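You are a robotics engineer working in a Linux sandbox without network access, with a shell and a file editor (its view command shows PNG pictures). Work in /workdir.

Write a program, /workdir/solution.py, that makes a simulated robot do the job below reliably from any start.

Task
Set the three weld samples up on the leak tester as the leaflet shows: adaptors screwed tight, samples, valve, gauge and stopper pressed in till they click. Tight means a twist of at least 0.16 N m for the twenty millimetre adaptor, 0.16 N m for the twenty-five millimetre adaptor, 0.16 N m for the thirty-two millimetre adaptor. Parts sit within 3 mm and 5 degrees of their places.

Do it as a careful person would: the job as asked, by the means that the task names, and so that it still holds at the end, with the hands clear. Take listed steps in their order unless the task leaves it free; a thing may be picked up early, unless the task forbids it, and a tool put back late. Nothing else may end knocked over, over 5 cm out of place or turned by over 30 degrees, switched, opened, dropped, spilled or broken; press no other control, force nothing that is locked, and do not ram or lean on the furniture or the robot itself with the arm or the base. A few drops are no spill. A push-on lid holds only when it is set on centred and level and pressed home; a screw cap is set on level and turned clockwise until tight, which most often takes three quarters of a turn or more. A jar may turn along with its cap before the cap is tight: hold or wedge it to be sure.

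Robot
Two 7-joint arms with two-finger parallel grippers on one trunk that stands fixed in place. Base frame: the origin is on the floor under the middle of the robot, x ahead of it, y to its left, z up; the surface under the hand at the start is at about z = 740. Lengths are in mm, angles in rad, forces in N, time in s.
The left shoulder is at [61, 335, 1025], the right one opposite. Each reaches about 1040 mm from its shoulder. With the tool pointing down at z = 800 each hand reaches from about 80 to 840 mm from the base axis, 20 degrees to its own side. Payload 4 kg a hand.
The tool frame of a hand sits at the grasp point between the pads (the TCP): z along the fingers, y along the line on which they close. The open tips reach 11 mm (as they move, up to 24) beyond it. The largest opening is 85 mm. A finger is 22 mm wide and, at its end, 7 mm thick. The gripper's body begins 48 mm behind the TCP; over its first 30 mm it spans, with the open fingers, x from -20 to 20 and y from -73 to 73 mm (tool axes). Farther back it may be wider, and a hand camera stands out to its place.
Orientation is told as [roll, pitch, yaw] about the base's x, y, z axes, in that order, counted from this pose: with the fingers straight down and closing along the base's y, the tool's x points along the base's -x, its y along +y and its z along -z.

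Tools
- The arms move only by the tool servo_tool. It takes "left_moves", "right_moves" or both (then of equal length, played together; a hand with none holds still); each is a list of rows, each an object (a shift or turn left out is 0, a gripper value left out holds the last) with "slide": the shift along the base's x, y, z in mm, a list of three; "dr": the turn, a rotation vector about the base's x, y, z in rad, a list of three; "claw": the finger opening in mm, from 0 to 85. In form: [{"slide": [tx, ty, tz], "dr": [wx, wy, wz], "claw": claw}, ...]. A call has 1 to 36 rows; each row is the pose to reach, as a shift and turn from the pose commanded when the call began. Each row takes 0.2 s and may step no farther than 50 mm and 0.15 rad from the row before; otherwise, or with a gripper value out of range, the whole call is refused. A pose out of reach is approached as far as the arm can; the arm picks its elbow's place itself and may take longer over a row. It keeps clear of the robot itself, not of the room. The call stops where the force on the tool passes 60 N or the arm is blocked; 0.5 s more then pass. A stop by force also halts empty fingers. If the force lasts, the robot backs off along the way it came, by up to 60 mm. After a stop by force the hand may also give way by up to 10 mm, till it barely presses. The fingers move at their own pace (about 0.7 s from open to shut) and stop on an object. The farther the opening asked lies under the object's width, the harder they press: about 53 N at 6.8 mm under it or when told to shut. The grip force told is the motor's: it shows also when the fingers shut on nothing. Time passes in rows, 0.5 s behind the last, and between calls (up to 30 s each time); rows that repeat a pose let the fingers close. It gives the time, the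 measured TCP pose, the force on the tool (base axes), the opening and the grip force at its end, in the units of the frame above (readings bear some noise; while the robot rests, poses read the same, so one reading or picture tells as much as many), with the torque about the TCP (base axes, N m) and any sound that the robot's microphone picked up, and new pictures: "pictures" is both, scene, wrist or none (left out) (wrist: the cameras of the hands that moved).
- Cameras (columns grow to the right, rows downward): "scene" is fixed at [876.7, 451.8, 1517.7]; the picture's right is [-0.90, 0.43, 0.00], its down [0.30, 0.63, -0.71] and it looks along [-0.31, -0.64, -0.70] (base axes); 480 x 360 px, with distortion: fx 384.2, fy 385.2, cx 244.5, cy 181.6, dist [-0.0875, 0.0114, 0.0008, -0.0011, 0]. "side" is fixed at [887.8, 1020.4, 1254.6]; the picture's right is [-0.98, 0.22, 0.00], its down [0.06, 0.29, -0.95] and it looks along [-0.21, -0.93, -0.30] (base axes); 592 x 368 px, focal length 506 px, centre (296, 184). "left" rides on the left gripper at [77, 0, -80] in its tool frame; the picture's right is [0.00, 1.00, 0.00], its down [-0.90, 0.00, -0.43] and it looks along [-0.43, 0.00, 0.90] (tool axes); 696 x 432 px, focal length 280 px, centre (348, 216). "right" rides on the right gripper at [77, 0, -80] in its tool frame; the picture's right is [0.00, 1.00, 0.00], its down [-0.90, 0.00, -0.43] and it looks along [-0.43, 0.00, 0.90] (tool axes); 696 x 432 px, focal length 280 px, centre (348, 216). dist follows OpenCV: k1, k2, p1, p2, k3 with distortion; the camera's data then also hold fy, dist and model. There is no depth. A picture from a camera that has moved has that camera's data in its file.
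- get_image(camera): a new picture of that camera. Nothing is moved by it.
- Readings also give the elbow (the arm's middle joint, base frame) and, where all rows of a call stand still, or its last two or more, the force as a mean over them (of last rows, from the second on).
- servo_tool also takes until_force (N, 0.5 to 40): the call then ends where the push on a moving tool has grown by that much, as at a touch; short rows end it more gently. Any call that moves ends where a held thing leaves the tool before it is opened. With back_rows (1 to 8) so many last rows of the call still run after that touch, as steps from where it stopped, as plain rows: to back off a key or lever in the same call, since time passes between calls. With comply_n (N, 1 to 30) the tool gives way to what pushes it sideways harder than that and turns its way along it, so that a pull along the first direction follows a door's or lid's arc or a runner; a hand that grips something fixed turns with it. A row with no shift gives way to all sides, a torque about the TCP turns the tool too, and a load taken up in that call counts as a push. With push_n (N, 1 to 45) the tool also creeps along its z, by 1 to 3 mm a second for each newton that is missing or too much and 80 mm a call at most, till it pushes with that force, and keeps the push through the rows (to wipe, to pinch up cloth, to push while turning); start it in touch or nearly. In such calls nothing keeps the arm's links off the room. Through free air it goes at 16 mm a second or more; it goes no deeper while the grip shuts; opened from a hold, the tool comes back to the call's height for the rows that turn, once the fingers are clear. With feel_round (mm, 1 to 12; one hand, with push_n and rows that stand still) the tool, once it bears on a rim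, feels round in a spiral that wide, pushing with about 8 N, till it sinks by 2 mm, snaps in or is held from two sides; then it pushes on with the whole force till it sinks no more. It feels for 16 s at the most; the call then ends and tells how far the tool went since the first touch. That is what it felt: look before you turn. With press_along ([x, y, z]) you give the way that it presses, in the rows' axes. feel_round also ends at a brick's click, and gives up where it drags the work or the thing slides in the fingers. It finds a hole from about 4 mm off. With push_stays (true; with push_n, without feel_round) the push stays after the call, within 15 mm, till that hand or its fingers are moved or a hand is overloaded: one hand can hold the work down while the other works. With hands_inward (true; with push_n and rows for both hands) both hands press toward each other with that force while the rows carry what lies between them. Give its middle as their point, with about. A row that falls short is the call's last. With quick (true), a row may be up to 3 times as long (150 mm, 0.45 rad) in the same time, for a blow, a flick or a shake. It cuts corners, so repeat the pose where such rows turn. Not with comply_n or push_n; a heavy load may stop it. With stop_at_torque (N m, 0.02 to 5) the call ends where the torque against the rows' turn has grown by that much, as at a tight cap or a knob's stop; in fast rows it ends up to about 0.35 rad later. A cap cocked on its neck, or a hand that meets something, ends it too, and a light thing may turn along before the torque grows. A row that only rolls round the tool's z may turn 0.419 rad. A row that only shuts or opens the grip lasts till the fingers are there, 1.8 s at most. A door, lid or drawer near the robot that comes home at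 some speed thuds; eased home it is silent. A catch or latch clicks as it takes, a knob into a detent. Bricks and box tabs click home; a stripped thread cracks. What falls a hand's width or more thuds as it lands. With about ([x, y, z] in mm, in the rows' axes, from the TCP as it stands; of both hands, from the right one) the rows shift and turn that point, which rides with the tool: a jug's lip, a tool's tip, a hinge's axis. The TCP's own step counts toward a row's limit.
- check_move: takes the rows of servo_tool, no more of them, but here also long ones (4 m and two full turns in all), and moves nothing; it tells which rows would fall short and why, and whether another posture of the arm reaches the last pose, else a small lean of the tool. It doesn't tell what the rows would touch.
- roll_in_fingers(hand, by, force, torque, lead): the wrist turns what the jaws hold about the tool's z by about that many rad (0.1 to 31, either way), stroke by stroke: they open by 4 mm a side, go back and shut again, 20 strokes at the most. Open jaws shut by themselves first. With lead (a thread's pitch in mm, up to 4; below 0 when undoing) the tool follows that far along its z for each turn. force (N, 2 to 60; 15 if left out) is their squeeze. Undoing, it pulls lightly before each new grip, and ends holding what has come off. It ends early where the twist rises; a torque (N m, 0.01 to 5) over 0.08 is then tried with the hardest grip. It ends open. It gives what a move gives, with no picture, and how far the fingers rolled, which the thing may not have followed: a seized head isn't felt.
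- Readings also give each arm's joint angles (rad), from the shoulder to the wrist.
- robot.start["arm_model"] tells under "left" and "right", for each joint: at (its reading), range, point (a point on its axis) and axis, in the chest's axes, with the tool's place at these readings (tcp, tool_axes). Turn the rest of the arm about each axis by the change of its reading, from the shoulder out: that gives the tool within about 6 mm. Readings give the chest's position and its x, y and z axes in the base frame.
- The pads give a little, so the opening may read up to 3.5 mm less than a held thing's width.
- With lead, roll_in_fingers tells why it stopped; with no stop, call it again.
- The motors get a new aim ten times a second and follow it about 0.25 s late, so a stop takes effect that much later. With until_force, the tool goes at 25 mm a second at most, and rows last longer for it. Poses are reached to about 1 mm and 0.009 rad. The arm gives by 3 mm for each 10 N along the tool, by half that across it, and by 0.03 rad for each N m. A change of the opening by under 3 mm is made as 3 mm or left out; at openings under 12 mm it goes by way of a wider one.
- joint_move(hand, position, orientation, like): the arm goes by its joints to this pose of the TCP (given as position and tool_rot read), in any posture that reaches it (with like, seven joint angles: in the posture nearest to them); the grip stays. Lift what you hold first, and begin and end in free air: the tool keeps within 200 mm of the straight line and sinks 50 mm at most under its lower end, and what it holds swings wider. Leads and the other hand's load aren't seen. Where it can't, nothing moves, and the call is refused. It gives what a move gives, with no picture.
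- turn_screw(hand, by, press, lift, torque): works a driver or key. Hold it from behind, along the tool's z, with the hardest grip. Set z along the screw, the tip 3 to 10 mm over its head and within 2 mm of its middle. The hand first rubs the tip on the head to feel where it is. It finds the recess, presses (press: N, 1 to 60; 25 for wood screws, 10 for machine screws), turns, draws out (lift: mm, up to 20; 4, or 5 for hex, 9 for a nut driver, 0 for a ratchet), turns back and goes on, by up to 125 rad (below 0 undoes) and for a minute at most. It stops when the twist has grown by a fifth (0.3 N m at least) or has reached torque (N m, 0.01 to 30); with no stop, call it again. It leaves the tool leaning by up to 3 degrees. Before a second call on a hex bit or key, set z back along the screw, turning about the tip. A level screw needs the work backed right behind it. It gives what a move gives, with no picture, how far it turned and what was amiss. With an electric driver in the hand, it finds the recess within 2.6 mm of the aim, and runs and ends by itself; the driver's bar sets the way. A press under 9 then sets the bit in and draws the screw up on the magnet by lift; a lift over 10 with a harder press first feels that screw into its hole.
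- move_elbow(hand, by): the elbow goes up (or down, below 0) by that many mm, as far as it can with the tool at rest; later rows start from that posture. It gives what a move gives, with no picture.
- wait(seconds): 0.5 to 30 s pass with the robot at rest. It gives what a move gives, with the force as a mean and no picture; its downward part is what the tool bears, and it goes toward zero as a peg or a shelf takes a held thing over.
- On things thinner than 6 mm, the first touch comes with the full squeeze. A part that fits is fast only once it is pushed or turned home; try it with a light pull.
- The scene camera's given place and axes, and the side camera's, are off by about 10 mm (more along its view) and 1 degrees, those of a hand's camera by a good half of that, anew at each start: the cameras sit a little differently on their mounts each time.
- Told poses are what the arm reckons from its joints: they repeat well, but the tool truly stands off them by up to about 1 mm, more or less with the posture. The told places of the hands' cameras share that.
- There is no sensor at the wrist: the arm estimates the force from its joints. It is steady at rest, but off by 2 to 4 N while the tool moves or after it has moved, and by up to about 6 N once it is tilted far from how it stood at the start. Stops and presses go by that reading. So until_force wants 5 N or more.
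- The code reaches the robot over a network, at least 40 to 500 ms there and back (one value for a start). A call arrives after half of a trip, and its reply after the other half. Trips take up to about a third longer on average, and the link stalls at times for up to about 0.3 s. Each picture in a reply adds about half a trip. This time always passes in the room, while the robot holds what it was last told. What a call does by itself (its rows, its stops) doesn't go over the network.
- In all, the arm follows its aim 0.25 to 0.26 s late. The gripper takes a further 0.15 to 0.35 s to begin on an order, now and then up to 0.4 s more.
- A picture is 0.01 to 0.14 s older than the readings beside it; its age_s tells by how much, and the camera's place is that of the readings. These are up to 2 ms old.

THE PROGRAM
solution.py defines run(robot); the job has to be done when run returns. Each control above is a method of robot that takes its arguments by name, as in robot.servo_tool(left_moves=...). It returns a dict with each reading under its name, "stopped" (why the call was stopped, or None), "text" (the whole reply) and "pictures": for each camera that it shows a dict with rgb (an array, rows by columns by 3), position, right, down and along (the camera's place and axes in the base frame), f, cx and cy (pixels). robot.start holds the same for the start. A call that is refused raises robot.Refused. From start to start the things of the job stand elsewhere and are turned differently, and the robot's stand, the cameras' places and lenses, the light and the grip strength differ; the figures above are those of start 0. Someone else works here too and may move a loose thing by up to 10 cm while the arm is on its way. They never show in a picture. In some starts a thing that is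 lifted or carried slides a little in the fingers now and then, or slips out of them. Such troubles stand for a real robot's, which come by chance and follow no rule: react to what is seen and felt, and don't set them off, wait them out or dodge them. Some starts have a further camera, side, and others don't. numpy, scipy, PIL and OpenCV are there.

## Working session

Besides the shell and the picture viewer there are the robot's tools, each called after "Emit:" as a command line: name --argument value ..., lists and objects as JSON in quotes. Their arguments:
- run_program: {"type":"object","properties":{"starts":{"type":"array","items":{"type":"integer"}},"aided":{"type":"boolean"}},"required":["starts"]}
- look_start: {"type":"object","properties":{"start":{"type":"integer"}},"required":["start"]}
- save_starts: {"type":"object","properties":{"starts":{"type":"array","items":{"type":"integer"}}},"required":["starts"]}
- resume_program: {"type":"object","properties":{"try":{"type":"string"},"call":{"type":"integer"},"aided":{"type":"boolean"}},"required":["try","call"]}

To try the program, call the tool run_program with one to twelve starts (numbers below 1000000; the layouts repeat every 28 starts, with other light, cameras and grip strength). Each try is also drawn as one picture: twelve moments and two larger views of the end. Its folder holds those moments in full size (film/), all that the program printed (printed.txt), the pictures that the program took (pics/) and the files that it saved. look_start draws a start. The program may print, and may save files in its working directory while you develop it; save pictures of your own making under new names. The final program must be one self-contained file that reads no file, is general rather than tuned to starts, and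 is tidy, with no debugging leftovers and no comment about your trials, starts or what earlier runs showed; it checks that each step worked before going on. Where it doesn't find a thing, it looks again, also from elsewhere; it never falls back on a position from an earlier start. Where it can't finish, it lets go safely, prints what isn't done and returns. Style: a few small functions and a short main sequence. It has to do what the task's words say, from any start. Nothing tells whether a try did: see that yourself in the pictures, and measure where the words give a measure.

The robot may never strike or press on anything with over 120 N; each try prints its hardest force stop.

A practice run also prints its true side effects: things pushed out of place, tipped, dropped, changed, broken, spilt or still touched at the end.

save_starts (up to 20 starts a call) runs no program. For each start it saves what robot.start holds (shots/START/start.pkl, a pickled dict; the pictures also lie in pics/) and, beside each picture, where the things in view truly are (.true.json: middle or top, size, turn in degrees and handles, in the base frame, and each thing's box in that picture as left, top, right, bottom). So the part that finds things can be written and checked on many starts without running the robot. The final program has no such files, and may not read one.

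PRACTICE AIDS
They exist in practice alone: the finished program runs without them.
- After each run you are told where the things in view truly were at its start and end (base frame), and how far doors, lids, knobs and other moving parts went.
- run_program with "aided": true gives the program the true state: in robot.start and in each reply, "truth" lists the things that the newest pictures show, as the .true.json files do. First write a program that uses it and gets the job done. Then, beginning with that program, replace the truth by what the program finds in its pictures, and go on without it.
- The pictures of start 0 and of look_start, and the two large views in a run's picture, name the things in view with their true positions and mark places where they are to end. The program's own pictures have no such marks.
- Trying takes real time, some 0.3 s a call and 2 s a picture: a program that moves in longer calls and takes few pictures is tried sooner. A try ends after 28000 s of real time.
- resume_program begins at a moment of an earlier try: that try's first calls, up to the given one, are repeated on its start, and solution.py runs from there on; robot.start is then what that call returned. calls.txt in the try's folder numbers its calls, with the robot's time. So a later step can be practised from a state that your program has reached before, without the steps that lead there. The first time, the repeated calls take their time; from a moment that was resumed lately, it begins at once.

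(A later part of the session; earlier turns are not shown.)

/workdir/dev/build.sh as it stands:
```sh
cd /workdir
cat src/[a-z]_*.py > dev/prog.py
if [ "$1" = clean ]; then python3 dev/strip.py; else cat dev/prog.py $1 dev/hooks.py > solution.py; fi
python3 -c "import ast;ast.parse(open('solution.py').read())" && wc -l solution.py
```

```bash
cd /workdir; cat src/e_cell.py src/d_arm.py
```

```text
# ---------------------------------------------------------------- the bench as it is known

SURVEY = np.array([[-80, -220, 0], [80, -220, 0], [50, 0, 0], [80, 220, 0], [-80, 220, 0], [-100, 0, 0]])
OPEN_HAND = skin(hand_solids(85), 22)
DEGREE = PI / 180


class Cell:
    """The robot at its bench, and what is known of the things there."""

    def __init__(self, robot):
        self.link = Link(robot)
        self.arms = [Arm(self.link, side) for side in ("left", "right")]
        views = [View(robot.start["pictures"][name]) for name in ("scene", "left", "right")]
        self.tester, self.leaflet = Thing("tester", TESTER, guess_bench(views)), Thing("leaflet", LEAFLET)
        adaptors = [Adaptor(self.tester, *sizes) for sizes in ((32, 46), (25, 39), (20, 34))]
        samples = [Sample(*sizes) for sizes in zip(adaptors, (32, 25, 20), (90, 96, 84), (34, 33, 32))]
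        tops = [Valve(samples[2]), Gauge(samples[1]), Stopper(samples[0])]
        self.parts = samples + adaptors + tops
        self.steps = [[step[1], step[0], step[2]] for step in (adaptors, samples, tops)]  # the middle one first
        self.arm = min(self.arms, key=lambda arm: norm(arm.shoulder - place_of(self.tester.pose)))
        self.parked, self.views, self.table_colour = None, [], {}

    def things(self, *without):
        things = [thing for thing in [self.tester] + self.parts if thing not in without]
        return moved(self.tester.pose, FITTINGS) + [solid for thing in things for solid in thing.solids]

    def scenery(self, *without):
        """What a camera may see."""
        return self.things(*without) + moved(self.tester.pose, TABLE) + self.leaflet.solids

    @property
    def leaflet_room(self):
        return [] if self.leaflet.pose is None else moved(self.leaflet.pose, LEAFLET_ROOM)

    def obstacles(self, *without):
        """What the hands have to keep off, apart from each other; more so what is easily toppled."""
        berths = [solid._replace(half=solid.half + 5) for part in self.parts
                  if part not in without and part.wobbly for solid in part.solids]
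        return self.things(*without) + berths + moved(self.tester.pose, ROOM) + self.leaflet_room + ROBOT

    def other(self, arm):
        return self.arms[arm is self.arms[0]]

    def change_cost(self, arm):
        return 0.0 if arm is self.arm else 0.5 if arm.calibrated else 1.0

    def wander(self, arm, goals, costs):
        """Take the open hand to the best of the goals, high over the table; tell whether it got there."""
        arm.raise_elbow()
        obstacles = self.obstacles() + moved(self.tester.pose, UNSEEN) + self.other(arm).solids
        costs = costs + arm.strain(goals) + 0.15 * norm(turn_of(goals @ inv(arm.pose)), axis=1)
        costs[clearance(carry(goals, OPEN_HAND), obstacles, 25) < 25] = np.inf
        for goal in goals[cheapest(costs, 30)]:
            way = arm.route(arm.pose, arm.angles, goal, obstacles, OPEN_HAND)
            if way:
                arm.run(way[0], 85)
                return True
        return False

    def withdraw(self, arm):
        """Take the empty hand back from the work, with the elbow up."""
        path = arm.way_back(self.obstacles() + self.other(arm).solids, skin(hand_solids(arm.gap), 15))
        if path is not None:
            arm.run(path)
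        else: print("NO WAY BACK", arm.angles)  # DEV
        arm.raise_elbow()

    def park(self, arm):
        """Take the hand out to its own side."""
        far, bearing, roll = grid([280, 330, 380], [0.2, 0.45, 0.7], circle(8)).T
        spots = frame(arm.shoulder + 50 * Z) @ spin(Z, np.sign(arm.shoulder[1]) * bearing) @ shift(X, far)
        if not self.wander(arm, spots @ spin(Z, roll) @ spin(Y, PI), -2 * bearing - far / 100):
            raise Setback(f"the {arm.side} hand has no way aside")

    def work_with(self, arm):
        if self.parked is not self.other(arm):
            self.park(self.other(arm))
        self.arm, self.parked = arm, self.other(arm)

    def photo(self, arm):
        view = View(arm.servo([{}], pictures="wrist")["pictures"][arm.side], arm)
        spots = carry(self.tester.pose, grid(range(-220, 100, 12), range(-365, 370, 12), [0]))
        spots = spots[view.shows(spots, self.things())]
        if len(spots) > 20:
            self.table_colour[arm] = np.median(sample(view.rgb, view.project(spots)), 0)
        view.learn_colours(self.table_colour.get(arm, np.full(3, 128)))
        return view

    def look(self, arm, targets, distance, earlier=()):
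        """Pictures of the targets, each from a side that the others don't have."""
        views, (tilt, side, roll) = [], grid([0.05, 0.3, 0.55, 0.8], circle(10), circle(8)).T
        for target in targets:
            cameras = frame(target) @ spin(Z, side) @ spin(Y, PI - tilt) @ spin(Z, roll) @ shift(Z, -distance)
            goals = cameras @ inv(CAMERA)
            costs = np.where(goals[:, 2, 2] < -0.5, 0.5 * tilt, np.inf)
            for view in [*earlier, *views]:
                costs += 0.6 * np.exp(-(norm(turn_of(cameras @ inv(view.told)), axis=1) / 0.8) ** 2)
                costs += 0.6 * np.exp(-(norm(place_of(cameras) - place_of(view.told), axis=1) / 120) ** 2)
            if self.wander(arm, goals, costs):
                views.append(self.photo(arm))
        return views

    def calibrate(self, arm, views):
        """Fit the tester, the leaflet and the way the arm's camera sits on its mount to the views."""
        tester, leaflet, others = self.tester, self.leaflet, self.things(self.tester)
        mount = (arm.mount, np.eye(4), [4, 4, 8] + 3 * [DEGREE / 2])
        if leaflet.pose is None:
            fit([tester], views, [], [(tester, tester.pose, [20, 20, 0, 0, 0, 8 * DEGREE])], (25, 20, 12, 8))
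        fit([tester], views, others, [(tester, tester.pose, [10, 10, 0, 0, 0, 3 * DEGREE]), mount], (12, 8, 6, 4, 3))
        leaflet.pose = tester.pose @ shift(X, 212)
        loose = (leaflet, leaflet.pose, [25, 40, 0, 0, 0, 5 * DEGREE])
        fit([leaflet], views, self.things(), [loose], (40, 30, 20, 12, 8, 4, 2))
        bench = Thing("bench", TESTER + TABLE, tester.pose)
        loose = (bench, bench.pose, [3, 3, 0.1, 0, 0, DEGREE])
        quality = fit([bench], views, others + leaflet.solids, [loose, mount], (4, 3, 2, 2))
        tester.pose, arm.calibrated = bench.pose, quality > 0.3
        print("calibrated", arm.side, len(views), round(quality, 2))  # DEV
        if not arm.calibrated:
            raise Setback("the tester isn't where it seemed to be")

    def table_cells(self):
        """Places on the table, and on what is fixed to it."""
        cells = grid(range(-235, 330, 5), range(-395, 400, 5), [0])
        share = np.minimum(cast(1e5 * Z, cells, TESTER[:1] + FITTINGS)[0], 1)
        return carry(self.tester.pose, cells + np.outer(1e5 * (1 - share), Z))

    def confirm(self, part):
        """See whether a fitted part is still home."""
        part.centre(0)
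        home = part.pose
        quality = fit([part], self.views, self.scenery(part), [(part, home, [1, 1, 1, 0, 0, 0])], (4, 3, 2))
        print("  seen", part.name, round(quality, 2), place_of(part.pose) - place_of(home))  # DEV
        part.pose, part.done = home, quality > 0.12 and part.pose[2, 3] - home[2, 3] < 2.3

    def find(self, parts):
        for part in parts:
            quality = search(part, self.views, self.scenery(part), self.table_cells())
            print("  found", part.name, round(quality, 2), None if part.pose is None else part.middle)  # DEV
            if quality < 0.18:
                part.pose = None
            elif part.base.done and part.in_mouth:
                part.centre(max(part.pose[2, 3] - part.seat[2, 3], 0))

    def survey(self, arm):
        """Look the whole table over, and again from elsewhere if a part isn't found."""
        self.work_with(arm)
        targets = carry(self.tester.pose, SURVEY)
        self.views = self.look(arm, targets, 420, self.views)
        if len(self.views) < 3:
            raise Setback(f"the {arm.side} hand can't look the table over")
        self.calibrate(arm, self.views)
        for part in itertools.chain(*reversed(self.steps)):
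            if part.done and not any(other.done and other.base is part for other in self.parts):
                self.confirm(part)
        self.find([part for part in self.parts if not part.done])
        if any(part.pose is None for part in self.parts):
            self.views += self.look(arm, targets, 360, self.views)
            self.find([part for part in self.parts if part.pose is None])


# ---------------------------------------------------------------- the arms

JOINT_MARGINS = np.array([[0.1, 2.0, 0.9, 0.2, 0.3, 2.17, 0.2], [0.1, 0.1, 0.9, 0.1, 0.3, 0.06, 0.2]])
READY = np.array([0.3, 0, 1.4, 0, 1.44])  # joints 2 to 6: elbow up, hand high and pointing down
LEVELS = TABLE_HEIGHT + np.array([0, 100, 130, 160, 200, 250, 330])


class Setback(Exception):
    """A step didn't go as planned."""


def glide(start, end, steps, long_way=0):
    """Poses on a straight line: the tool's axis swings the shortest way, and it rolls about it."""
    tilt = swing(start[:3, 2], end[:3, 2])
    rest = inv(frame(turn=tilt) @ start) @ end
    roll = np.arctan2(rest[1, 0], rest[0, 0])
    roll -= long_way * np.copysign(2 * PI, roll)
    share = np.linspace(0, 1, steps + 1)[1:]
    poses = spin(tilt, share) @ start @ spin(Z, share * roll)
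    poses[:, :3, 3] = place_of(start) + np.outer(share, place_of(end) - place_of(start))
    return poses


def rows_between(start, end, long_way=0, step=45.0):
    """The glide between two poses, cut as finely as the servo's rows have to be."""
    first = glide(start, end, 100, long_way)[0]
    steps = 100 * max(norm(place_of(first) - place_of(start)) / step, norm(turn_of(first @ inv(start))) / 0.13)
    return glide(start, end, int(steps) + 1, long_way)


class Link:
    """The robot, with its newest readings and the count of the clicks that it has heard."""

    def __init__(self, robot):
        self.robot, self.reading, self.clicks = robot, robot.start, 0

    def call(self, name, **arguments):
        try:
            self.reading = getattr(self.robot, name)(**arguments)
        except self.robot.Refused as refusal:
            raise Setback(f"{name} was refused: {refusal}")
        self.clicks += any(word in str(self.reading.get("heard")) for word in ("snap", "click"))
        return self.reading


class Arm:
    """One arm: its readings, its kinematics and its moves."""

    def __init__(self, link, side):
        self.link, self.side, self.calibrated = link, side, False
        self.model = {key: np.array(value) for key, value in link.robot.start["arm_model"][side].items()}
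        self.chest, self.tool = frame(link.reading["chest position"]), frame(self.model["tcp"])
        self.chest[:3, :3] = np.transpose(link.reading["chest axes"])
        self.tool[:3, :3] = self.model["tool_axes"].T
        joints = carry(self.chest, np.r_[self.model["point"][1::2], [self.model["tcp"]]])
        self.shoulder, self.lengths = joints[0], norm(np.diff(joints, axis=0), axis=1)
        self.low, self.high = self.model["range"].T + JOINT_MARGINS * [[1], [-1]]
        self.mount, self.aim, self.opening = Thing("camera mount", [], np.eye(4)), None, 85

    def read(self, name):
        return np.array(self.link.reading[f"{self.side}_{name}"], float)

    @property
    def pose(self):
        turn = Rotation.from_euler("xyz", self.read("tool_rot")).as_rotvec()
        return frame(self.read("position"), turn) @ spin(Y, PI)

    @property
    def angles(self):
        return self.read("joint angles")

    @property
    def gap(self):
        return float(np.clip(self.read("finger_gap"), 0, 85))

    @property
    def solids(self):
        points = self.forward(self.angles)[1]
        return [rod(points[k], points[k + 2], 55) for k in (1, 3)] + moved(self.pose, hand_solids(self.gap))

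    def forward(self, angles):
        """The tool's pose, and each joint's point and axis, at these angles."""
        points, axes = self.model["point"], unit(self.model["axis"])
        turns = frame(points, (angles - self.model["at"])[:, None] * axes) @ frame(-points)
        links = np.array(list(itertools.accumulate(turns, np.matmul, initial=self.chest))[1:])
        return links[-1] @ self.tool, carry(links, points[:, None])[:, 0], (links[:, :3, :3] @ axes[..., None])[..., 0]

    def strain(self, tools):
        """How awkward the tool poses are with the elbow up; infinite where they are out of reach."""
        (upper, fore, hand), fingers = self.lengths, tools[:, :3, 2]
        wrist = place_of(tools) - hand * fingers - self.shoulder
        far, along = norm(wrist, axis=1, keepdims=True), unit(wrist)
        ahead = np.clip((far ** 2 + upper ** 2 - fore ** 2) / (2 * far), 1 - upper, upper - 1)
        elbow = ahead * along + np.sqrt(upper ** 2 - ahead ** 2) * unit(Z - along * along[:, 2:])
        forearm, slack = wrist - elbow, upper + fore - far[:, 0]
        bend = norm(swing(forearm, fingers), axis=1)
        twist = norm(swing(np.cross(elbow, forearm), np.cross(forearm, fingers)), axis=1)
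        stoop = np.sum(elbow[:, :2] * unit(wrist[:, :2]), 1)
        off_trunk = norm((self.shoulder + np.linspace(elbow, wrist, 4))[..., :2], axis=2).min(0)
        excess = [1 - slack / 50, slack / 100 - 3.5, 2 * bend - 3.2, 1.5 - 3 * bend, twist - 1.7,
                  1 - stoop / 100, 4 - off_trunk / 60]
        possible = (slack > 8) & (slack < 470) & (bend > 0.25) & (bend < 1.95) & (twist < 2.5) & (off_trunk > 160)
        return np.where(possible, np.maximum(excess, 0).sum(0), np.inf)

    def follow(self, angles, path, obstacles, give=0.0):
        """The joint angles as the servo leads the tool along the path, as far as the arm gets.

        With give (0 to 1), so much of the margins is used up that plans leave for the real arm."""
        low, high = np.minimum(self.low, angles - 0.1) - 0.12 * give, np.maximum(self.high, angles + 0.1) + 0.12 * give
        (tool, points, axes), trace = self.forward(angles), []
        forearms = [np.linspace(points[3], points[5], 6)]
        for goal in path:
            jacobian = np.c_[np.cross(axes, place_of(tool) - points) / 1000, axes]
            error = np.r_[(place_of(goal) - place_of(tool)) / 1000, turn_of(goal @ inv(tool))]
            change = jacobian @ np.linalg.solve(jacobian.T @ jacobian + 2e-5 * np.eye(6), error)
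            angles = angles + change
            if abs(change).max() > 0.7 or (angles < low).any() or (angles > high).any():
                break
            tool, points, axes = self.forward(angles)
            trace.append(angles)
            forearms.append(np.linspace(points[3], points[5], 6))
        room = clearance(np.array(forearms), obstacles, 75)
        return trace[:np.cumprod(room[1:] > room[0] - 10 - 10 * give).sum()]

    def at_ease(self, angles):
        return bool((angles > self.low).all() and (angles < self.high).all())

    def route(self, start, angles, goal, obstacles, body, give=0.0):
        """The lowest free way for the body (points in the tool frame) and the last angles, or None."""
        for long_way in (0, 1):
            for level in LEVELS:
                up, over = (shift(Z, max(level - pose[2, 3], 0)) @ pose for pose in (start, goal))
                across = rows_between(up, over, long_way)
                if clearance(carry(glide(up, over, 2 * len(across), long_way), body), obstacles, 20).min() < 20:
                    continue
                path = np.r_[[start], rows_between(start, up), [up], across, [over], rows_between(over, goal)]
                trace = self.follow(angles, path, obstacles, give)
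                if len(trace) == len(path) and (give or self.at_ease(trace[-1])):
                    return path[1:], trace[-1]
                if not give:
                    break
        return None

    def ready(self, roll):
        """The joint angles of the ready posture, about in the direction in which the hand is."""
        x, y, _ = place_of(self.pose) - self.shoulder
        bearing = np.clip(np.arctan2(y, x), -0.6, 0.6) * self.model["axis"][0, 2]
        return np.r_[bearing, READY, np.clip(roll, -2.4, 2.4)]

    def way_back(self, obstacles, body):
        """A free way up and then straight in the joints to the ready posture, or None."""
        for lift, roll in grid([0, 40, 80, 140, 200], [0, -1.5, 1.5]):
            rise = rows_between(self.pose, shift(Z, lift) @ self.pose)
            lifted = [self.angles, *self.follow(self.angles, rise, obstacles)][-1]
            ready = self.ready(lifted[6] + roll)
            poses = [self.forward(angles)[0] for angles in np.linspace(lifted, ready, 12)]
            back = np.concatenate([rows_between(*pair) for pair in zip([rise[-1]] + poses[1:], poses[1:])])
            path = np.r_[rise, back]
            free = clearance(carry(back, body), obstacles).min() > 12
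            if free and len(self.follow(self.angles, path, obstacles, give=1)) == len(path):
                return path
        return None

    def servo(self, rows, **options):
        aim, self.aim = self.aim, None
        reply = self.link.call("servo_tool", **{f"{self.side}_moves": rows}, **options)
        if not reply["stopped"] and "push_n" not in options:
            self.aim = aim
        return reply

    def play(self, path, claw=None, **options):
        """Lead the tool along the path in one call, whose rows count from the pose last aimed at."""
        start, self.aim = self.pose if self.aim is None else self.aim, path[-1]
        fingers = {} if claw is None else {"claw": claw}
        return self.servo([{"slide": (place_of(pose) - place_of(start)).tolist(),
                            "dr": turn_of(pose @ inv(start)).tolist(), **fingers} for pose in path], **options)

    def move(self, goal, **options):
        return self.play(rows_between(self.pose, goal, step=40), **options)

    def run(self, path, claw=None):
        """Play a path through free air, and make sure that the tool gets to its end."""
        self.aim, self.opening = None, self.opening if claw is None else claw
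        for piece in np.array_split(path, (len(path) + 19) // 20):
            stopped = self.play(piece, claw)["stopped"]
            if stopped or norm(place_of(self.pose) - place_of(piece[-1])) > 8:
                raise Setback(f"the {self.side} hand fell short: {stopped}")

    def raise_elbow(self):
        """Bring the elbow up; if the shoulder has swung over and the hand is high, swing it back."""
        if abs(self.angles[2]) > 0.8:
            self.link.call("move_elbow", hand=self.side, by=150)
        if abs(self.angles[2]) > 1.8 and self.pose[2, 3] > TABLE_HEIGHT + 280:
            with suppress(Setback):
                self.link.call("joint_move", hand=self.side, position=self.read("position").tolist(),
                               orientation=self.read("tool_rot").tolist(), like=self.ready(self.angles[6]).tolist())
```

```bash
cd /workdir; cat dev/hooks.py; cat dev/strip.py; sh dev/build.sh
```

```text
import pickle as _pk, time as _tm
class _Log:
    def __init__(s,robot):
        s._r=robot; s.start=robot.start; s.Refused=robot.Refused; s._f=open('log.pkl','wb')
        s._put('start',{},robot.start)
    def _put(s,name,kw,r):
        r=dict(r)
        if 'pictures' in r:
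            r['pictures']={k:{**{a:b for a,b in c.items() if a!='rgb'},'png':cv2.imencode('.png',np.asarray(c['rgb'])[...,::-1])[1]} for k,c in r['pictures'].items()}
        _pk.dump((name,kw,r),s._f); s._f.flush()
    def __getattr__(s,name):
        f=getattr(s._r,name)
        def call(**kw):
            r=f(**kw); s._put(name,kw,r); return r
        return call
import builtins as _b
_out=open('dev.txt','w')
def print(*a):
    _b.print(*a,file=_out,flush=True)
    if any(w in str(a) for w in ('Setback','Not done','NO WAY','CAUGHT','real ')): _b.print(*a)
_run=run
def run(robot):
    np.set_printoptions(precision=2,suppress=True,linewidth=170)
    t=_tm.time(); c=_tm.process_time()
    try: _run(_Log(robot))
    finally: print('real %.0f cpu %.0f'%(_tm.time()-t,_tm.process_time()-c), _tm.strftime('%H:%M:%S'))
import re
s=''.join(l for l in open('/workdir/dev/prog.py') if not l.rstrip().endswith('# DEV'))
s=re.sub(r'\n{4,}','\n\n\n',s)
assert 'DEV' not in s and 'show(' not in s.replace('shows(','') and 'keep(' not in s
open('/workdir/solution.py','w').write(s)
1514 solution.py
```

Emit:
run_program --starts '[56,84,29,32,33,35,39,40,42,43,47,49]' --aided true

```text
start 56: the program ran to its end; ended at 1949 s after 589 calls; force stops 0; side effects: none; picture: runs/026_start56/film.png
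truly, at the start (base frame, mm): twenty millimetre adaptor middle [499.0, -189.0, 756.0], turned 4.0 degrees; twenty millimetre weld sample middle [825.0, -77.0, 753.0], turned 29.0 degrees; bleed valve middle [578.0, -139.0, 755.0], turned 14.0 degrees; twenty-five millimetre adaptor middle [419.0, -172.0, 756.0], turned -26.0 degrees; twenty-five millimetre weld sample middle [644.0, 93.0, 756.0], turned 147.0 degrees; pressure gauge middle [632.0, -293.0, 755.0], turned -4.0 degrees; thirty-two millimetre adaptor middle [958.0, -117.0, 756.0], turned 11.0 degrees; thirty-two millimetre weld sample middle [582.0, -9.0, 760.0], turned 63.0 degrees; blanking stopper middle [359.0, -357.0, 760.0], turned -55.0 degrees; leaflet middle [784.0, -343.0, 873.0], turned -135.0 degrees
truly, at the end (base frame, mm): twenty millimetre adaptor middle [696.0, -110.0, 790.0], turned -101.0 degrees; twenty millimetre weld sample middle [825.0, -77.0, 753.0], turned 29.0 degrees; bleed valve middle [578.0, -139.0, 755.0], turned 14.0 degrees; twenty-five millimetre adaptor middle [633.0, -173.0, 790.0], turned -134.0 degrees; twenty-five millimetre weld sample middle [644.0, 93.0, 756.0], turned 147.0 degrees; pressure gauge middle [632.0, -293.0, 755.0], turned -4.0 degrees; thirty-two millimetre adaptor middle [958.0, -117.0, 756.0], turned 11.0 degrees; thirty-two millimetre weld sample middle [582.0, -9.0, 760.0], turned 63.0 degrees; blanking stopper middle [359.0, -357.0, 760.0], turned -55.0 degrees; leaflet middle [784.0, -343.0, 873.0], turned -135.0 degrees
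Setback at 265 s: the 32 mm adaptor isn't where it was
Setback at 334 s: the 32 mm adaptor isn't where it was
Setback at 400 s: the 32 mm adaptor isn't where it was
Setback at 478 s: the 32 mm adaptor isn't where it was
Setback at 540 s: the 32 mm adaptor isn't where it was
Setback at 602 s: the 32 mm adaptor isn't where it was
Setback at 667 s: the 32 mm adaptor isn't where it was
Setback at 734 s: the 32 mm adaptor isn't where it was
Setback at 802 s: the 32 mm adaptor isn't where it was
Setback at 953 s: the 32 mm adaptor isn't where it was
Setback at 1041 s: the 32 mm adaptor isn't where it was
Setback at 1104 s: the 32 mm adaptor isn't where it was
Setback at 1180 s: the 32 mm adaptor isn't where it was
Setback at 1239 s: the 32 mm adaptor isn't where it was
Setback at 1315 s: the 32 mm adaptor isn't where it was
Setback at 1372 s: the 32 mm adaptor isn't where it was
Setback at 1454 s: the 32 mm adaptor isn't where it was
Setback at 1513 s: the 32 mm adaptor isn't where it was
Setback at 1593 s: the 32 mm adaptor isn't where it was
Setback at 1653 s: the 32 mm adaptor isn't where it was
Setback at 1737 s: the 32 mm adaptor isn't where it was
Setback at 1798 s: the 32 mm adaptor isn't where it was
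Setback at 1879 s: the 32 mm adaptor isn't where it was
Setback at 1939 s: the 32 mm adaptor isn't where it was
Not done: 32 mm sample, 25 mm sample, 20 mm sample, 32 mm adaptor, valve, gauge, stopper
real 1701 cpu 404 00:36:01

start 84: the program ran to its end; ended at 1858 s after 559 calls; force stops 0; side effects: none; picture: runs/026_start84/film.png
truly, at the start (base frame, mm): twenty millimetre adaptor middle [499.0, -189.0, 756.0], turned 4.0 degrees; twenty millimetre weld sample middle [825.0, -77.0, 753.0], turned 29.0 degrees; bleed valve middle [578.0, -139.0, 755.0], turned 14.0 degrees; twenty-five millimetre adaptor middle [419.0, -172.0, 756.0], turned -26.0 degrees; twenty-five millimetre weld sample middle [644.0, 93.0, 756.0], turned 147.0 degrees; pressure gauge middle [632.0, -293.0, 755.0], turned -4.0 degrees; thirty-two millimetre adaptor middle [958.0, -117.0, 756.0], turned 11.0 degrees; thirty-two millimetre weld sample middle [582.0, -9.0, 760.0], turned 63.0 degrees; blanking stopper middle [359.0, -357.0, 760.0], turned -55.0 degrees; leaflet middle [784.0, -343.0, 873.0], turned -135.0 degrees
truly, at the end (base frame, mm): twenty millimetre adaptor middle [696.0, -110.0, 790.0], turned 63.0 degrees; twenty millimetre weld sample middle [825.0, -77.0, 753.0], turned 29.0 degrees; bleed valve middle [578.0, -139.0, 755.0], turned 14.0 degrees; twenty-five millimetre adaptor middle [633.0, -173.0, 790.0], turned 153.0 degrees; twenty-five millimetre weld sample middle [644.0, 93.0, 756.0], turned 147.0 degrees; pressure gauge middle [632.0, -293.0, 755.0], turned -4.0 degrees; thirty-two millimetre adaptor middle [958.0, -117.0, 756.0], turned 11.0 degrees; thirty-two millimetre weld sample middle [582.0, -9.0, 760.0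], turned 63.0 degrees; blanking stopper middle [359.0, -357.0, 760.0], turned -55.0 degrees; leaflet middle [784.0, -343.0, 873.0], turned -135.0 degrees
Setback at 80 s: the right hand fell short: stopped in row 4 (right hand): the held thing left the tool; the commanded pose is now the measured one
Setback at 353 s: the 32 mm adaptor isn't where it was
Setback at 429 s: the 32 mm adaptor isn't where it was
Setback at 490 s: the 32 mm adaptor isn't where it was
Setback at 575 s: the 32 mm adaptor isn't where it was
Setback at 638 s: the 32 mm adaptor isn't where it was
Setback at 722 s: the 32 mm adaptor isn't where it was
Setback at 786 s: the 32 mm adaptor isn't where it was
Setback at 864 s: the 32 mm adaptor isn't where it was
Setback at 924 s: the 32 mm adaptor isn't where it was
Setback at 1002 s: the 32 mm adaptor isn't where it was
Setback at 1065 s: the 32 mm adaptor isn't where it was
Setback at 1152 s: the 32 mm adaptor isn't where it was
Setback at 1209 s: the 32 mm adaptor isn't where it was
Setback at 1290 s: the 32 mm adaptor isn't where it was
Setback at 1353 s: the 32 mm adaptor isn't where it was
Setback at 1429 s: the 32 mm adaptor isn't where it was
Setback at 1465 s: found no way to take the 32 mm adaptor
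Setback at 1554 s: the 32 mm adaptor isn't where it was
Setback at 1591 s: found no way to take the 32 mm adaptor
Setback at 1680 s: the 32 mm adaptor isn't where it was
Setback at 1719 s: found no way to take the 32 mm adaptor
Setback at 1800 s: the 32 mm adaptor isn't where it was
Setback at 1838 s: found no way to take the 32 mm adaptor
Not done: 32 mm sample, 25 mm sample, 20 mm sample, 32 mm adaptor, valve, gauge, stopper
real 1606 cpu 384 00:34:50

start 29: the program ran to its end; ended at 1287 s after 418 calls; force stops 0; side effects: none; picture: runs/026_start29/film.png
truly, at the start (base frame, mm): twenty millimetre adaptor middle [313.0, -239.0, 756.0], turned -178.0 degrees; twenty millimetre weld sample middle [656.0, 114.0, 754.0], turned 1.0 degrees; bleed valve middle [756.0, -115.0, 755.0], turned -162.0 degrees; twenty-five millimetre adaptor middle [492.0, 6.0, 756.0], turned -47.0 degrees; twenty-five millimetre weld sample middle [781.0, 235.0, 756.0], turned 35.0 degrees; pressure gauge middle [523.0, -252.0, 755.0], turned -162.0 degrees; thirty-two millimetre adaptor middle [452.0, -121.0, 756.0], turned -35.0 degrees; thirty-two millimetre weld sample middle [604.0, 11.0, 759.0], turned 68.0 degrees; blanking stopper middle [422.0, -55.0, 760.0], turned -49.0 degrees; leaflet middle [776.0, -270.0, 873.0], turned -136.0 degrees
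truly, at the end (base frame, mm): twenty millimetre adaptor middle [696.0, -39.0, 790.0], turned 27.0 degrees; twenty millimetre weld sample middle [696.0, -39.0, 830.0], turned 139.0 degrees; bleed valve middle [696.0, -39.0, 889.0], turned 11.0 degrees; twenty-five millimetre adaptor middle [633.0, -103.0, 790.0], turned 140.0 degrees; twenty-five millimetre weld sample middle [633.0, -103.0, 836.0], turned -154.0 degrees; pressure gauge middle [633.0, -103.0, 913.0], turned -135.0 degrees; thirty-two millimetre adaptor middle [569.0, -166.0, 790.0], turned -73.0 degrees; thirty-two millimetre weld sample middle [569.0, -166.0, 833.0], turned -101.0 degrees; blanking stopper middle [569.0, -166.0, 887.0], turned 79.0 degrees; leaflet middle [776.0, -270.0, 873.0], turned -136.0 degrees
Setback at 1125 s: the fingers don't hold the stopper
real 1023 cpu 69 00:24:55

start 32: the program ran to its end; ended at 1355 s after 488 calls; force stops 0; side effects: none; picture: runs/026_start32/film.png
truly, at the start (base frame, mm): twenty millimetre adaptor middle [515.0, -76.0, 756.0], turned 105.0 degrees; twenty millimetre weld sample middle [580.0, 280.0, 753.0], turned 97.0 degrees; bleed valve middle [542.0, -220.0, 755.0], turned 95.0 degrees; twenty-five millimetre adaptor middle [696.0, -70.0, 756.0], turned 19.0 degrees; twenty-five millimetre weld sample middle [671.0, 59.0, 756.0], turned -97.0 degrees; pressure gauge middle [611.0, -207.0, 755.0], turned -122.0 degrees; thirty-two millimetre adaptor middle [476.0, 282.0, 756.0], turned 157.0 degrees; thirty-two millimetre weld sample middle [547.0, 47.0, 760.0], turned 56.0 degrees; blanking stopper middle [451.0, -244.0, 760.0], turned -158.0 degrees
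truly, at the end (base frame, mm): twenty millimetre adaptor middle [620.0, 65.0, 790.0], turned 70.0 degrees; twenty millimetre weld sample middle [620.0, 65.0, 830.0], turned 93.0 degrees; bleed valve middle [620.0, 65.0, 889.0], turned 164.0 degrees; twenty-five millimetre adaptor middle [620.0, -25.0, 790.0], turned -55.0 degrees; twenty-five millimetre weld sample middle [620.0, -25.0, 836.0], turned -165.0 degrees; pressure gauge middle [620.0, -25.0, 913.0], turned -90.0 degrees; thirty-two millimetre adaptor middle [620.0, -115.0, 790.0], turned 140.0 degrees; thirty-two millimetre weld sample middle [620.0, -115.0, 833.0], turned -167.0 degrees; blanking stopper middle [620.0, -115.0, 887.0], turned -148.0 degrees
Setback at 266 s: the 20 mm adaptor isn't where it was
Setback at 827 s: the left hand fell short: stopped in row 4 (left hand): the held thing left the tool; the commanded pose is now the measured one
real 1125 cpu 136 00:26:50

start 33: the program ran to its end; ended at 1183 s after 411 calls; force stops 0; side effects: none; picture: runs/026_start33/film.png
truly, at the start (base frame, mm): twenty millimetre adaptor middle [603.0, 233.0, 756.0], turned -75.0 degrees; twenty millimetre weld sample middle [535.0, 152.0, 754.0], turned -17.0 degrees; bleed valve middle [344.0, -100.0, 755.0], turned 150.0 degrees; twenty-five millimetre adaptor middle [411.0, 27.0, 756.0], turned -109.0 degrees; twenty-five millimetre weld sample middle [477.0, 86.0, 756.0], turned -12.0 degrees; pressure gauge middle [551.0, 39.0, 755.0], turned 144.0 degrees; thirty-two millimetre adaptor middle [493.0, -70.0, 756.0], turned -139.0 degrees; thirty-two millimetre weld sample middle [948.0, 120.0, 759.0], turned 24.0 degrees; blanking stopper middle [510.0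, -246.0, 760.0], turned 56.0 degrees; leaflet middle [752.0, -111.0, 873.0], turned -129.0 degrees
truly, at the end (base frame, mm): twenty millimetre adaptor middle [697.0, 102.0, 790.0], turned 23.0 degrees; twenty millimetre weld sample middle [697.0, 102.0, 830.0], turned 91.0 degrees; bleed valve middle [696.0, 102.0, 889.0], turned 103.0 degrees; twenty-five millimetre adaptor middle [633.0, 39.0, 790.0], turned 90.0 degrees; twenty-five millimetre weld sample middle [633.0, 39.0, 836.0], turned 79.0 degrees; pressure gauge middle [633.0, 39.0, 913.0], turned -135.0 degrees; thirty-two millimetre adaptor middle [569.0, -25.0, 790.0], turned -95.0 degrees; thirty-two millimetre weld sample middle [569.0, -25.0, 833.0], turned -101.0 degrees; blanking stopper middle [569.0, -25.0, 887.0], turned 86.0 degrees; leaflet middle [752.0, -111.0, 873.0], turned -129.0 degrees
real 1004 cpu 79 00:24:34

start 35: the program ran to its end; ended at 4578 s after 1844 calls; force stops 0; side effects: none; picture: runs/026_start35/film.png
truly, at the start (base frame, mm): twenty millimetre adaptor middle [425.0, -231.0, 756.0], turned 73.0 degrees; twenty millimetre weld sample middle [970.0, 79.0, 754.0], turned 52.0 degrees; bleed valve middle [575.0, -167.0, 755.0], turned 174.0 degrees; twenty-five millimetre adaptor middle [637.0, 152.0, 756.0], turned -156.0 degrees; twenty-five millimetre weld sample middle [569.0, 22.0, 756.0], turned -149.0 degrees; pressure gauge middle [539.0, 115.0, 755.0], turned 12.0 degrees; thirty-two millimetre adaptor middle [507.0, -5.0, 756.0], turned -4.0 degrees; thirty-two millimetre weld sample middle [691.0, 263.0, 759.0], turned 102.0 degrees; blanking stopper middle [417.0, -17.0, 760.0], turned -140.0 degrees; leaflet middle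 [795.0, -169.0, 873.0], turned -132.0 degrees
truly, at the end (base frame, mm): twenty millimetre adaptor middle [732.0, 67.0, 790.0], turned 146.0 degrees; twenty millimetre weld sample middle [732.0, 67.0, 830.0], turned 99.0 degrees; bleed valve middle [732.0, 67.0, 889.0], turned 150.0 degrees; twenty-five millimetre adaptor middle [668.0, 3.0, 790.0], turned -1.0 degrees; twenty-five millimetre weld sample middle [668.0, 3.0, 836.0], turned 117.0 degrees; pressure gauge middle [668.0, 3.0, 913.0], turned -136.0 degrees; thirty-two millimetre adaptor middle [605.0, -60.0, 790.0], turned 15.0 degrees; thirty-two millimetre weld sample middle [605.0, -60.0, 833.0], turned -169.0 degrees; blanking stopper middle [605.0, -60.0, 884.0], turned -92.0 degrees; leaflet middle [795.0, -169.0, 873.0], turned -132.0 degrees
Setback at 801 s: the 20 mm sample doesn't click
Setback at 1200 s: the left hand fell short: stopped in row 4 (left hand): the held thing left the tool; the commanded pose is now the measured one
Setback at 1367 s: the stopper doesn't click
Setback at 1534 s: the stopper doesn't click
Setback at 1692 s: the stopper doesn't click
Setback at 1859 s: the stopper doesn't click
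Setback at 2038 s: the stopper doesn't click
Setback at 2207 s: the stopper doesn't click
Setback at 2384 s: the stopper doesn't click
Setback at 2570 s: the stopper doesn't click
Setback at 2763 s: the stopper doesn't click
Setback at 2907 s: the stopper doesn't click
Setback at 3096 s: the stopper doesn't click
Setback at 3254 s: the stopper doesn't click
Setback at 3424 s: the stopper doesn't click
Setback at 3598 s: the stopper doesn't click
Setback at 3750 s: the stopper doesn't click
Setback at 3920 s: the stopper doesn't click
Setback at 4075 s: the stopper doesn't click
Setback at 4246 s: the stopper doesn't click
Setback at 4392 s: the stopper doesn't click
Setback at 4572 s: the stopper doesn't click
Not done: stopper
real 3480 cpu 147 01:05:51

start 39: the program ran to its end; ended at 1116 s after 406 calls; force stops 0; side effects: none; picture: runs/026_start39/film.png
truly, at the start (base frame, mm): twenty millimetre adaptor middle [601.0, 135.0, 756.0], turned -32.0 degrees; twenty millimetre weld sample middle [738.0, 139.0, 758.0], turned 139.0 degrees; bleed valve middle [380.0, -142.0, 755.0], turned 45.0 degrees; twenty-five millimetre adaptor middle [940.0, 113.0, 756.0], turned 28.0 degrees; twenty-five millimetre weld sample middle [610.0, 266.0, 756.0], turned 11.0 degrees; pressure gauge middle [490.0, 38.0, 755.0], turned 126.0 degrees; thirty-two millimetre adaptor middle [504.0, 145.0, 756.0], turned 137.0 degrees; thirty-two millimetre weld sample middle [711.0, 47.0, 759.0], turned 49.0 degrees; blanking stopper middle [522.0, -251.0, 760.0], turned 29.0 degrees; leaflet middle [774.0, -105.0, 873.0], turned -133.0 degrees
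truly, at the end (base frame, mm): twenty millimetre adaptor middle [697.0, 102.0, 790.0], turned 74.0 degrees; twenty millimetre weld sample middle [697.0, 102.0, 830.0], turned 109.0 degrees; bleed valve middle [697.0, 102.0, 889.0], turned 105.0 degrees; twenty-five millimetre adaptor middle [633.0, 39.0, 790.0], turned 102.0 degrees; twenty-five millimetre weld sample middle [633.0, 39.0, 836.0], turned -106.0 degrees; pressure gauge middle [633.0, 39.0, 913.0], turned -135.0 degrees; thirty-two millimetre adaptor middle [569.0, -25.0, 790.0], turned -123.0 degrees; thirty-two millimetre weld sample middle [569.0, -25.0, 833.0], turned 180.0 degrees; blanking stopper middle [569.0, -25.0, 887.0], turned -76.0 degrees; leaflet middle [774.0, -105.0, 873.0], turned -133.0 degrees
real 975 cpu 73 00:23:54

start 40: the program ran to its end; ended at 1482 s after 548 calls; force stops 0; side effects: none; picture: runs/026_start40/film.png
truly, at the start (base frame, mm): twenty millimetre adaptor middle [595.0, 9.0, 756.0], turned 162.0 degrees; twenty millimetre weld sample middle [674.0, 158.0, 754.0], turned 156.0 degrees; bleed valve middle [466.0, -319.0, 755.0], turned -6.0 degrees; twenty-five millimetre adaptor middle [648.0, -184.0, 756.0], turned 160.0 degrees; twenty-five millimetre weld sample middle [632.0, 84.0, 756.0], turned 41.0 degrees; pressure gauge middle [545.0, -331.0, 755.0], turned -57.0 degrees; thirty-two millimetre adaptor middle [497.0, -103.0, 756.0], turned -48.0 degrees; thirty-two millimetre weld sample middle [806.0, 224.0, 759.0], turned -59.0 degrees; blanking stopper middle [359.0, -188.0, 760.0], turned 13.0 degrees; leaflet middle [825.0, -224.0, 873.0], turned -135.0 degrees
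truly, at the end (base frame, mm): twenty millimetre adaptor middle [732.0, -4.0, 790.0], turned 159.0 degrees; twenty millimetre weld sample middle [732.0, -4.0, 830.0], turned -43.0 degrees; bleed valve middle [732.0, -4.0, 889.0], turned 150.0 degrees; twenty-five millimetre adaptor middle [668.0, -67.0, 790.0], turned 1.0 degrees; twenty-five millimetre weld sample middle [668.0, -67.0, 836.0], turned 132.0 degrees; pressure gauge middle [668.0, -67.0, 913.0], turned -135.0 degrees; thirty-two millimetre adaptor middle [605.0, -131.0, 790.0], turned -7.0 degrees; thirty-two millimetre weld sample middle [605.0, -131.0, 833.0], turned -152.0 degrees; blanking stopper middle [605.0, -131.0, 887.0], turned -167.0 degrees
Setback at 821 s: the 20 mm sample doesn't click
Setback at 1178 s: the gauge doesn't go in
real 1216 cpu 91 00:28:22

start 42: the program ran to its end; ended at 1050 s after 345 calls; force stops 0; side effects: none; picture: runs/026_start42/film.png
truly, at the start (base frame, mm): twenty millimetre adaptor middle [262.0, 42.0, 756.0], turned -178.0 degrees; twenty millimetre weld sample middle [276.0, 599.0, 753.0], turned -159.0 degrees; bleed valve middle [238.0, 265.0, 755.0], turned 63.0 degrees; twenty-five millimetre adaptor middle [391.0, 706.0, 756.0], turned 96.0 degrees; twenty-five millimetre weld sample middle [297.0, 343.0, 756.0], turned 157.0 degrees; pressure gauge middle [373.0, 42.0, 755.0], turned -120.0 degrees; thirty-two millimetre adaptor middle [370.0, 542.0, 756.0], turned -61.0 degrees; thirty-two millimetre weld sample middle [487.0, 511.0, 760.0], turned -3.0 degrees; blanking stopper middle [295.0, 453.0, 760.0], turned 105.0 degrees; leaflet middle [644.0, 356.0, 873.0], turned -90.0 degrees
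truly, at the end (base frame, mm): twenty millimetre adaptor middle [420.0, 465.0, 790.0], turned -121.0 degrees; twenty millimetre weld sample middle [420.0, 465.0, 830.0], turned 109.0 degrees; bleed valve middle [420.0, 465.0, 889.0], turned 115.0 degrees; twenty-five millimetre adaptor middle [420.0, 375.0, 790.0], turned 102.0 degrees; twenty-five millimetre weld sample middle [420.0, 375.0, 836.0], turned 42.0 degrees; pressure gauge middle [420.0, 375.0, 913.0], turned -90.0 degrees; thirty-two millimetre adaptor middle [420.0, 285.0, 790.0], turned -124.0 degrees; thirty-two millimetre weld sample middle [420.0, 285.0, 833.0], turned -117.0 degrees; blanking stopper middle [420.0, 285.0, 887.0], turned -21.0 degrees
real 840 cpu 54 00:21:40

start 43: the program ran to its end; ended at 1038 s after 353 calls; force stops 0; side effects: none; picture: runs/026_start43/film.png
truly, at the start (base frame, mm): twenty millimetre adaptor middle [425.0, -105.0, 756.0], turned 133.0 degrees; twenty millimetre weld sample middle [427.0, 63.0, 754.0], turned -43.0 degrees; bleed valve middle [346.0, -81.0, 755.0], turned 22.0 degrees; twenty-five millimetre adaptor middle [347.0, 23.0, 756.0], turned 113.0 degrees; twenty-five millimetre weld sample middle [712.0, 235.0, 756.0], turned 172.0 degrees; pressure gauge middle [578.0, -142.0, 755.0], turned 146.0 degrees; thirty-two millimetre adaptor middle [387.0, -191.0, 756.0], turned 63.0 degrees; thirty-two millimetre weld sample middle [600.0, 78.0, 760.0], turned 17.0 degrees; blanking stopper middle [491.0, -197.0, 760.0], turned -80.0 degrees; leaflet middle [742.0, -25.0, 873.0], turned -90.0 degrees
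truly, at the end (base frame, mm): twenty millimetre adaptor middle [520.0, 65.0, 790.0], turned -94.0 degrees; twenty millimetre weld sample middle [520.0, 65.0, 830.0], turned 77.0 degrees; bleed valve middle [520.0, 65.0, 889.0], turned 104.0 degrees; twenty-five millimetre adaptor middle [520.0, -25.0, 790.0], turned -169.0 degrees; twenty-five millimetre weld sample middle [520.0, -25.0, 836.0], turned 86.0 degrees; pressure gauge middle [520.0, -25.0, 913.0], turned -90.0 degrees; thirty-two millimetre adaptor middle [520.0, -115.0, 790.0], turned 149.0 degrees; thirty-two millimetre weld sample middle [520.0, -115.0, 833.0], turned -132.0 degrees; blanking stopper middle [520.0, -115.0, 887.0], turned -58.0 degrees; leaflet middle [742.0, -25.0, 873.0], turned -90.0 degrees
real 865 cpu 63 00:22:32

start 47: the program ran to its end; ended at 1467 s after 516 calls; force stops 0; side effects: none; picture: runs/026_start47/film.png
truly, at the start (base frame, mm): twenty millimetre adaptor middle [456.0, 457.0, 756.0], turned -155.0 degrees; twenty millimetre weld sample middle [550.0, 566.0, 757.0], turned -129.0 degrees; bleed valve middle [666.0, 121.0, 755.0], turned 162.0 degrees; twenty-five millimetre adaptor middle [522.0, 456.0, 756.0], turned -97.0 degrees; twenty-five millimetre weld sample middle [725.0, 660.0, 756.0], turned -17.0 degrees; pressure gauge middle [533.0, 231.0, 755.0], turned -100.0 degrees; thirty-two millimetre adaptor middle [464.0, 354.0, 756.0], turned 91.0 degrees; thirty-two millimetre weld sample middle [474.0, 585.0, 759.0], turned 132.0 degrees; blanking stopper middle [588.0, 103.0, 760.0], turned -151.0 degrees
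truly, at the end (base frame, mm): twenty millimetre adaptor middle [570.0, 515.0, 790.0], turned 23.0 degrees; twenty millimetre weld sample middle [570.0, 515.0, 830.0], turned 95.0 degrees; bleed valve middle [570.0, 515.0, 890.0], turned -180.0 degrees; twenty-five millimetre adaptor middle [570.0, 425.0, 790.0], turned -20.0 degrees; twenty-five millimetre weld sample middle [570.0, 425.0, 836.0], turned 160.0 degrees; pressure gauge middle [570.0, 425.0, 913.0], turned -90.0 degrees; thirty-two millimetre adaptor middle [570.0, 335.0, 790.0], turned 168.0 degrees; thirty-two millimetre weld sample middle [570.0, 335.0, 833.0], turned -148.0 degrees; blanking stopper middle [570.0, 335.0, 887.0], turned 171.0 degrees; leaflet middle [774.0, 389.0, 873.0], turned -92.0 degrees
Setback at 821 s: the valve isn't where it was
Setback at 1163 s: the left hand fell short: stopped in row 4 (left hand): the held thing left the tool; the commanded pose is now the measured one
NO WAY BACK [-1.59  1.69 -1.44  1.89 -0.02  0.47  1.76]
real 1219 cpu 141 00:28:11

start 49: the program ran to its end; ended at 1167 s after 399 calls; force stops 0; side effects: none; picture: runs/026_start49/film.png
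truly, at the start (base frame, mm): twenty millimetre adaptor middle [277.0, 574.0, 756.0], turned -87.0 degrees; twenty millimetre weld sample middle [253.0, 382.0, 754.0], turned 110.0 degrees; bleed valve middle [508.0, 228.0, 755.0], turned -10.0 degrees; twenty-five millimetre adaptor middle [345.0, 419.0, 756.0], turned -44.0 degrees; twenty-five millimetre weld sample middle [415.0, 614.0, 756.0], turned 111.0 degrees; pressure gauge middle [369.0, 254.0, 756.0], turned -18.0 degrees; thirty-two millimetre adaptor middle [551.0, 752.0, 756.0], turned -83.0 degrees; thirty-two millimetre weld sample middle [347.0, 546.0, 760.0], turned 161.0 degrees; blanking stopper middle [277.0, 274.0, 760.0], turned 168.0 degrees; leaflet middle [626.0, 398.0, 873.0], turned -87.0 degrees
truly, at the end (base frame, mm): twenty millimetre adaptor middle [420.0, 515.0, 790.0], turned 9.0 degrees; twenty millimetre weld sample middle [420.0, 515.0, 830.0], turned 121.0 degrees; bleed valve middle [420.0, 515.0, 889.0], turned 129.0 degrees; twenty-five millimetre adaptor middle [420.0, 425.0, 790.0], turned 5.0 degrees; twenty-five millimetre weld sample middle [420.0, 425.0, 836.0], turned 94.0 degrees; pressure gauge middle [420.0, 425.0, 913.0], turned -90.0 degrees; thirty-two millimetre adaptor middle [420.0, 335.0, 790.0], turned 168.0 degrees; thirty-two millimetre weld sample middle [420.0, 335.0, 833.0], turned 172.0 degrees; blanking stopper middle [420.0, 335.0, 887.0], turned -79.0 degrees
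Setback at 670 s: the left hand fell short: stopped in row 14 (left hand): the held thing left the tool; the commanded pose is now the measured one
real 947 cpu 63 00:23:27
```

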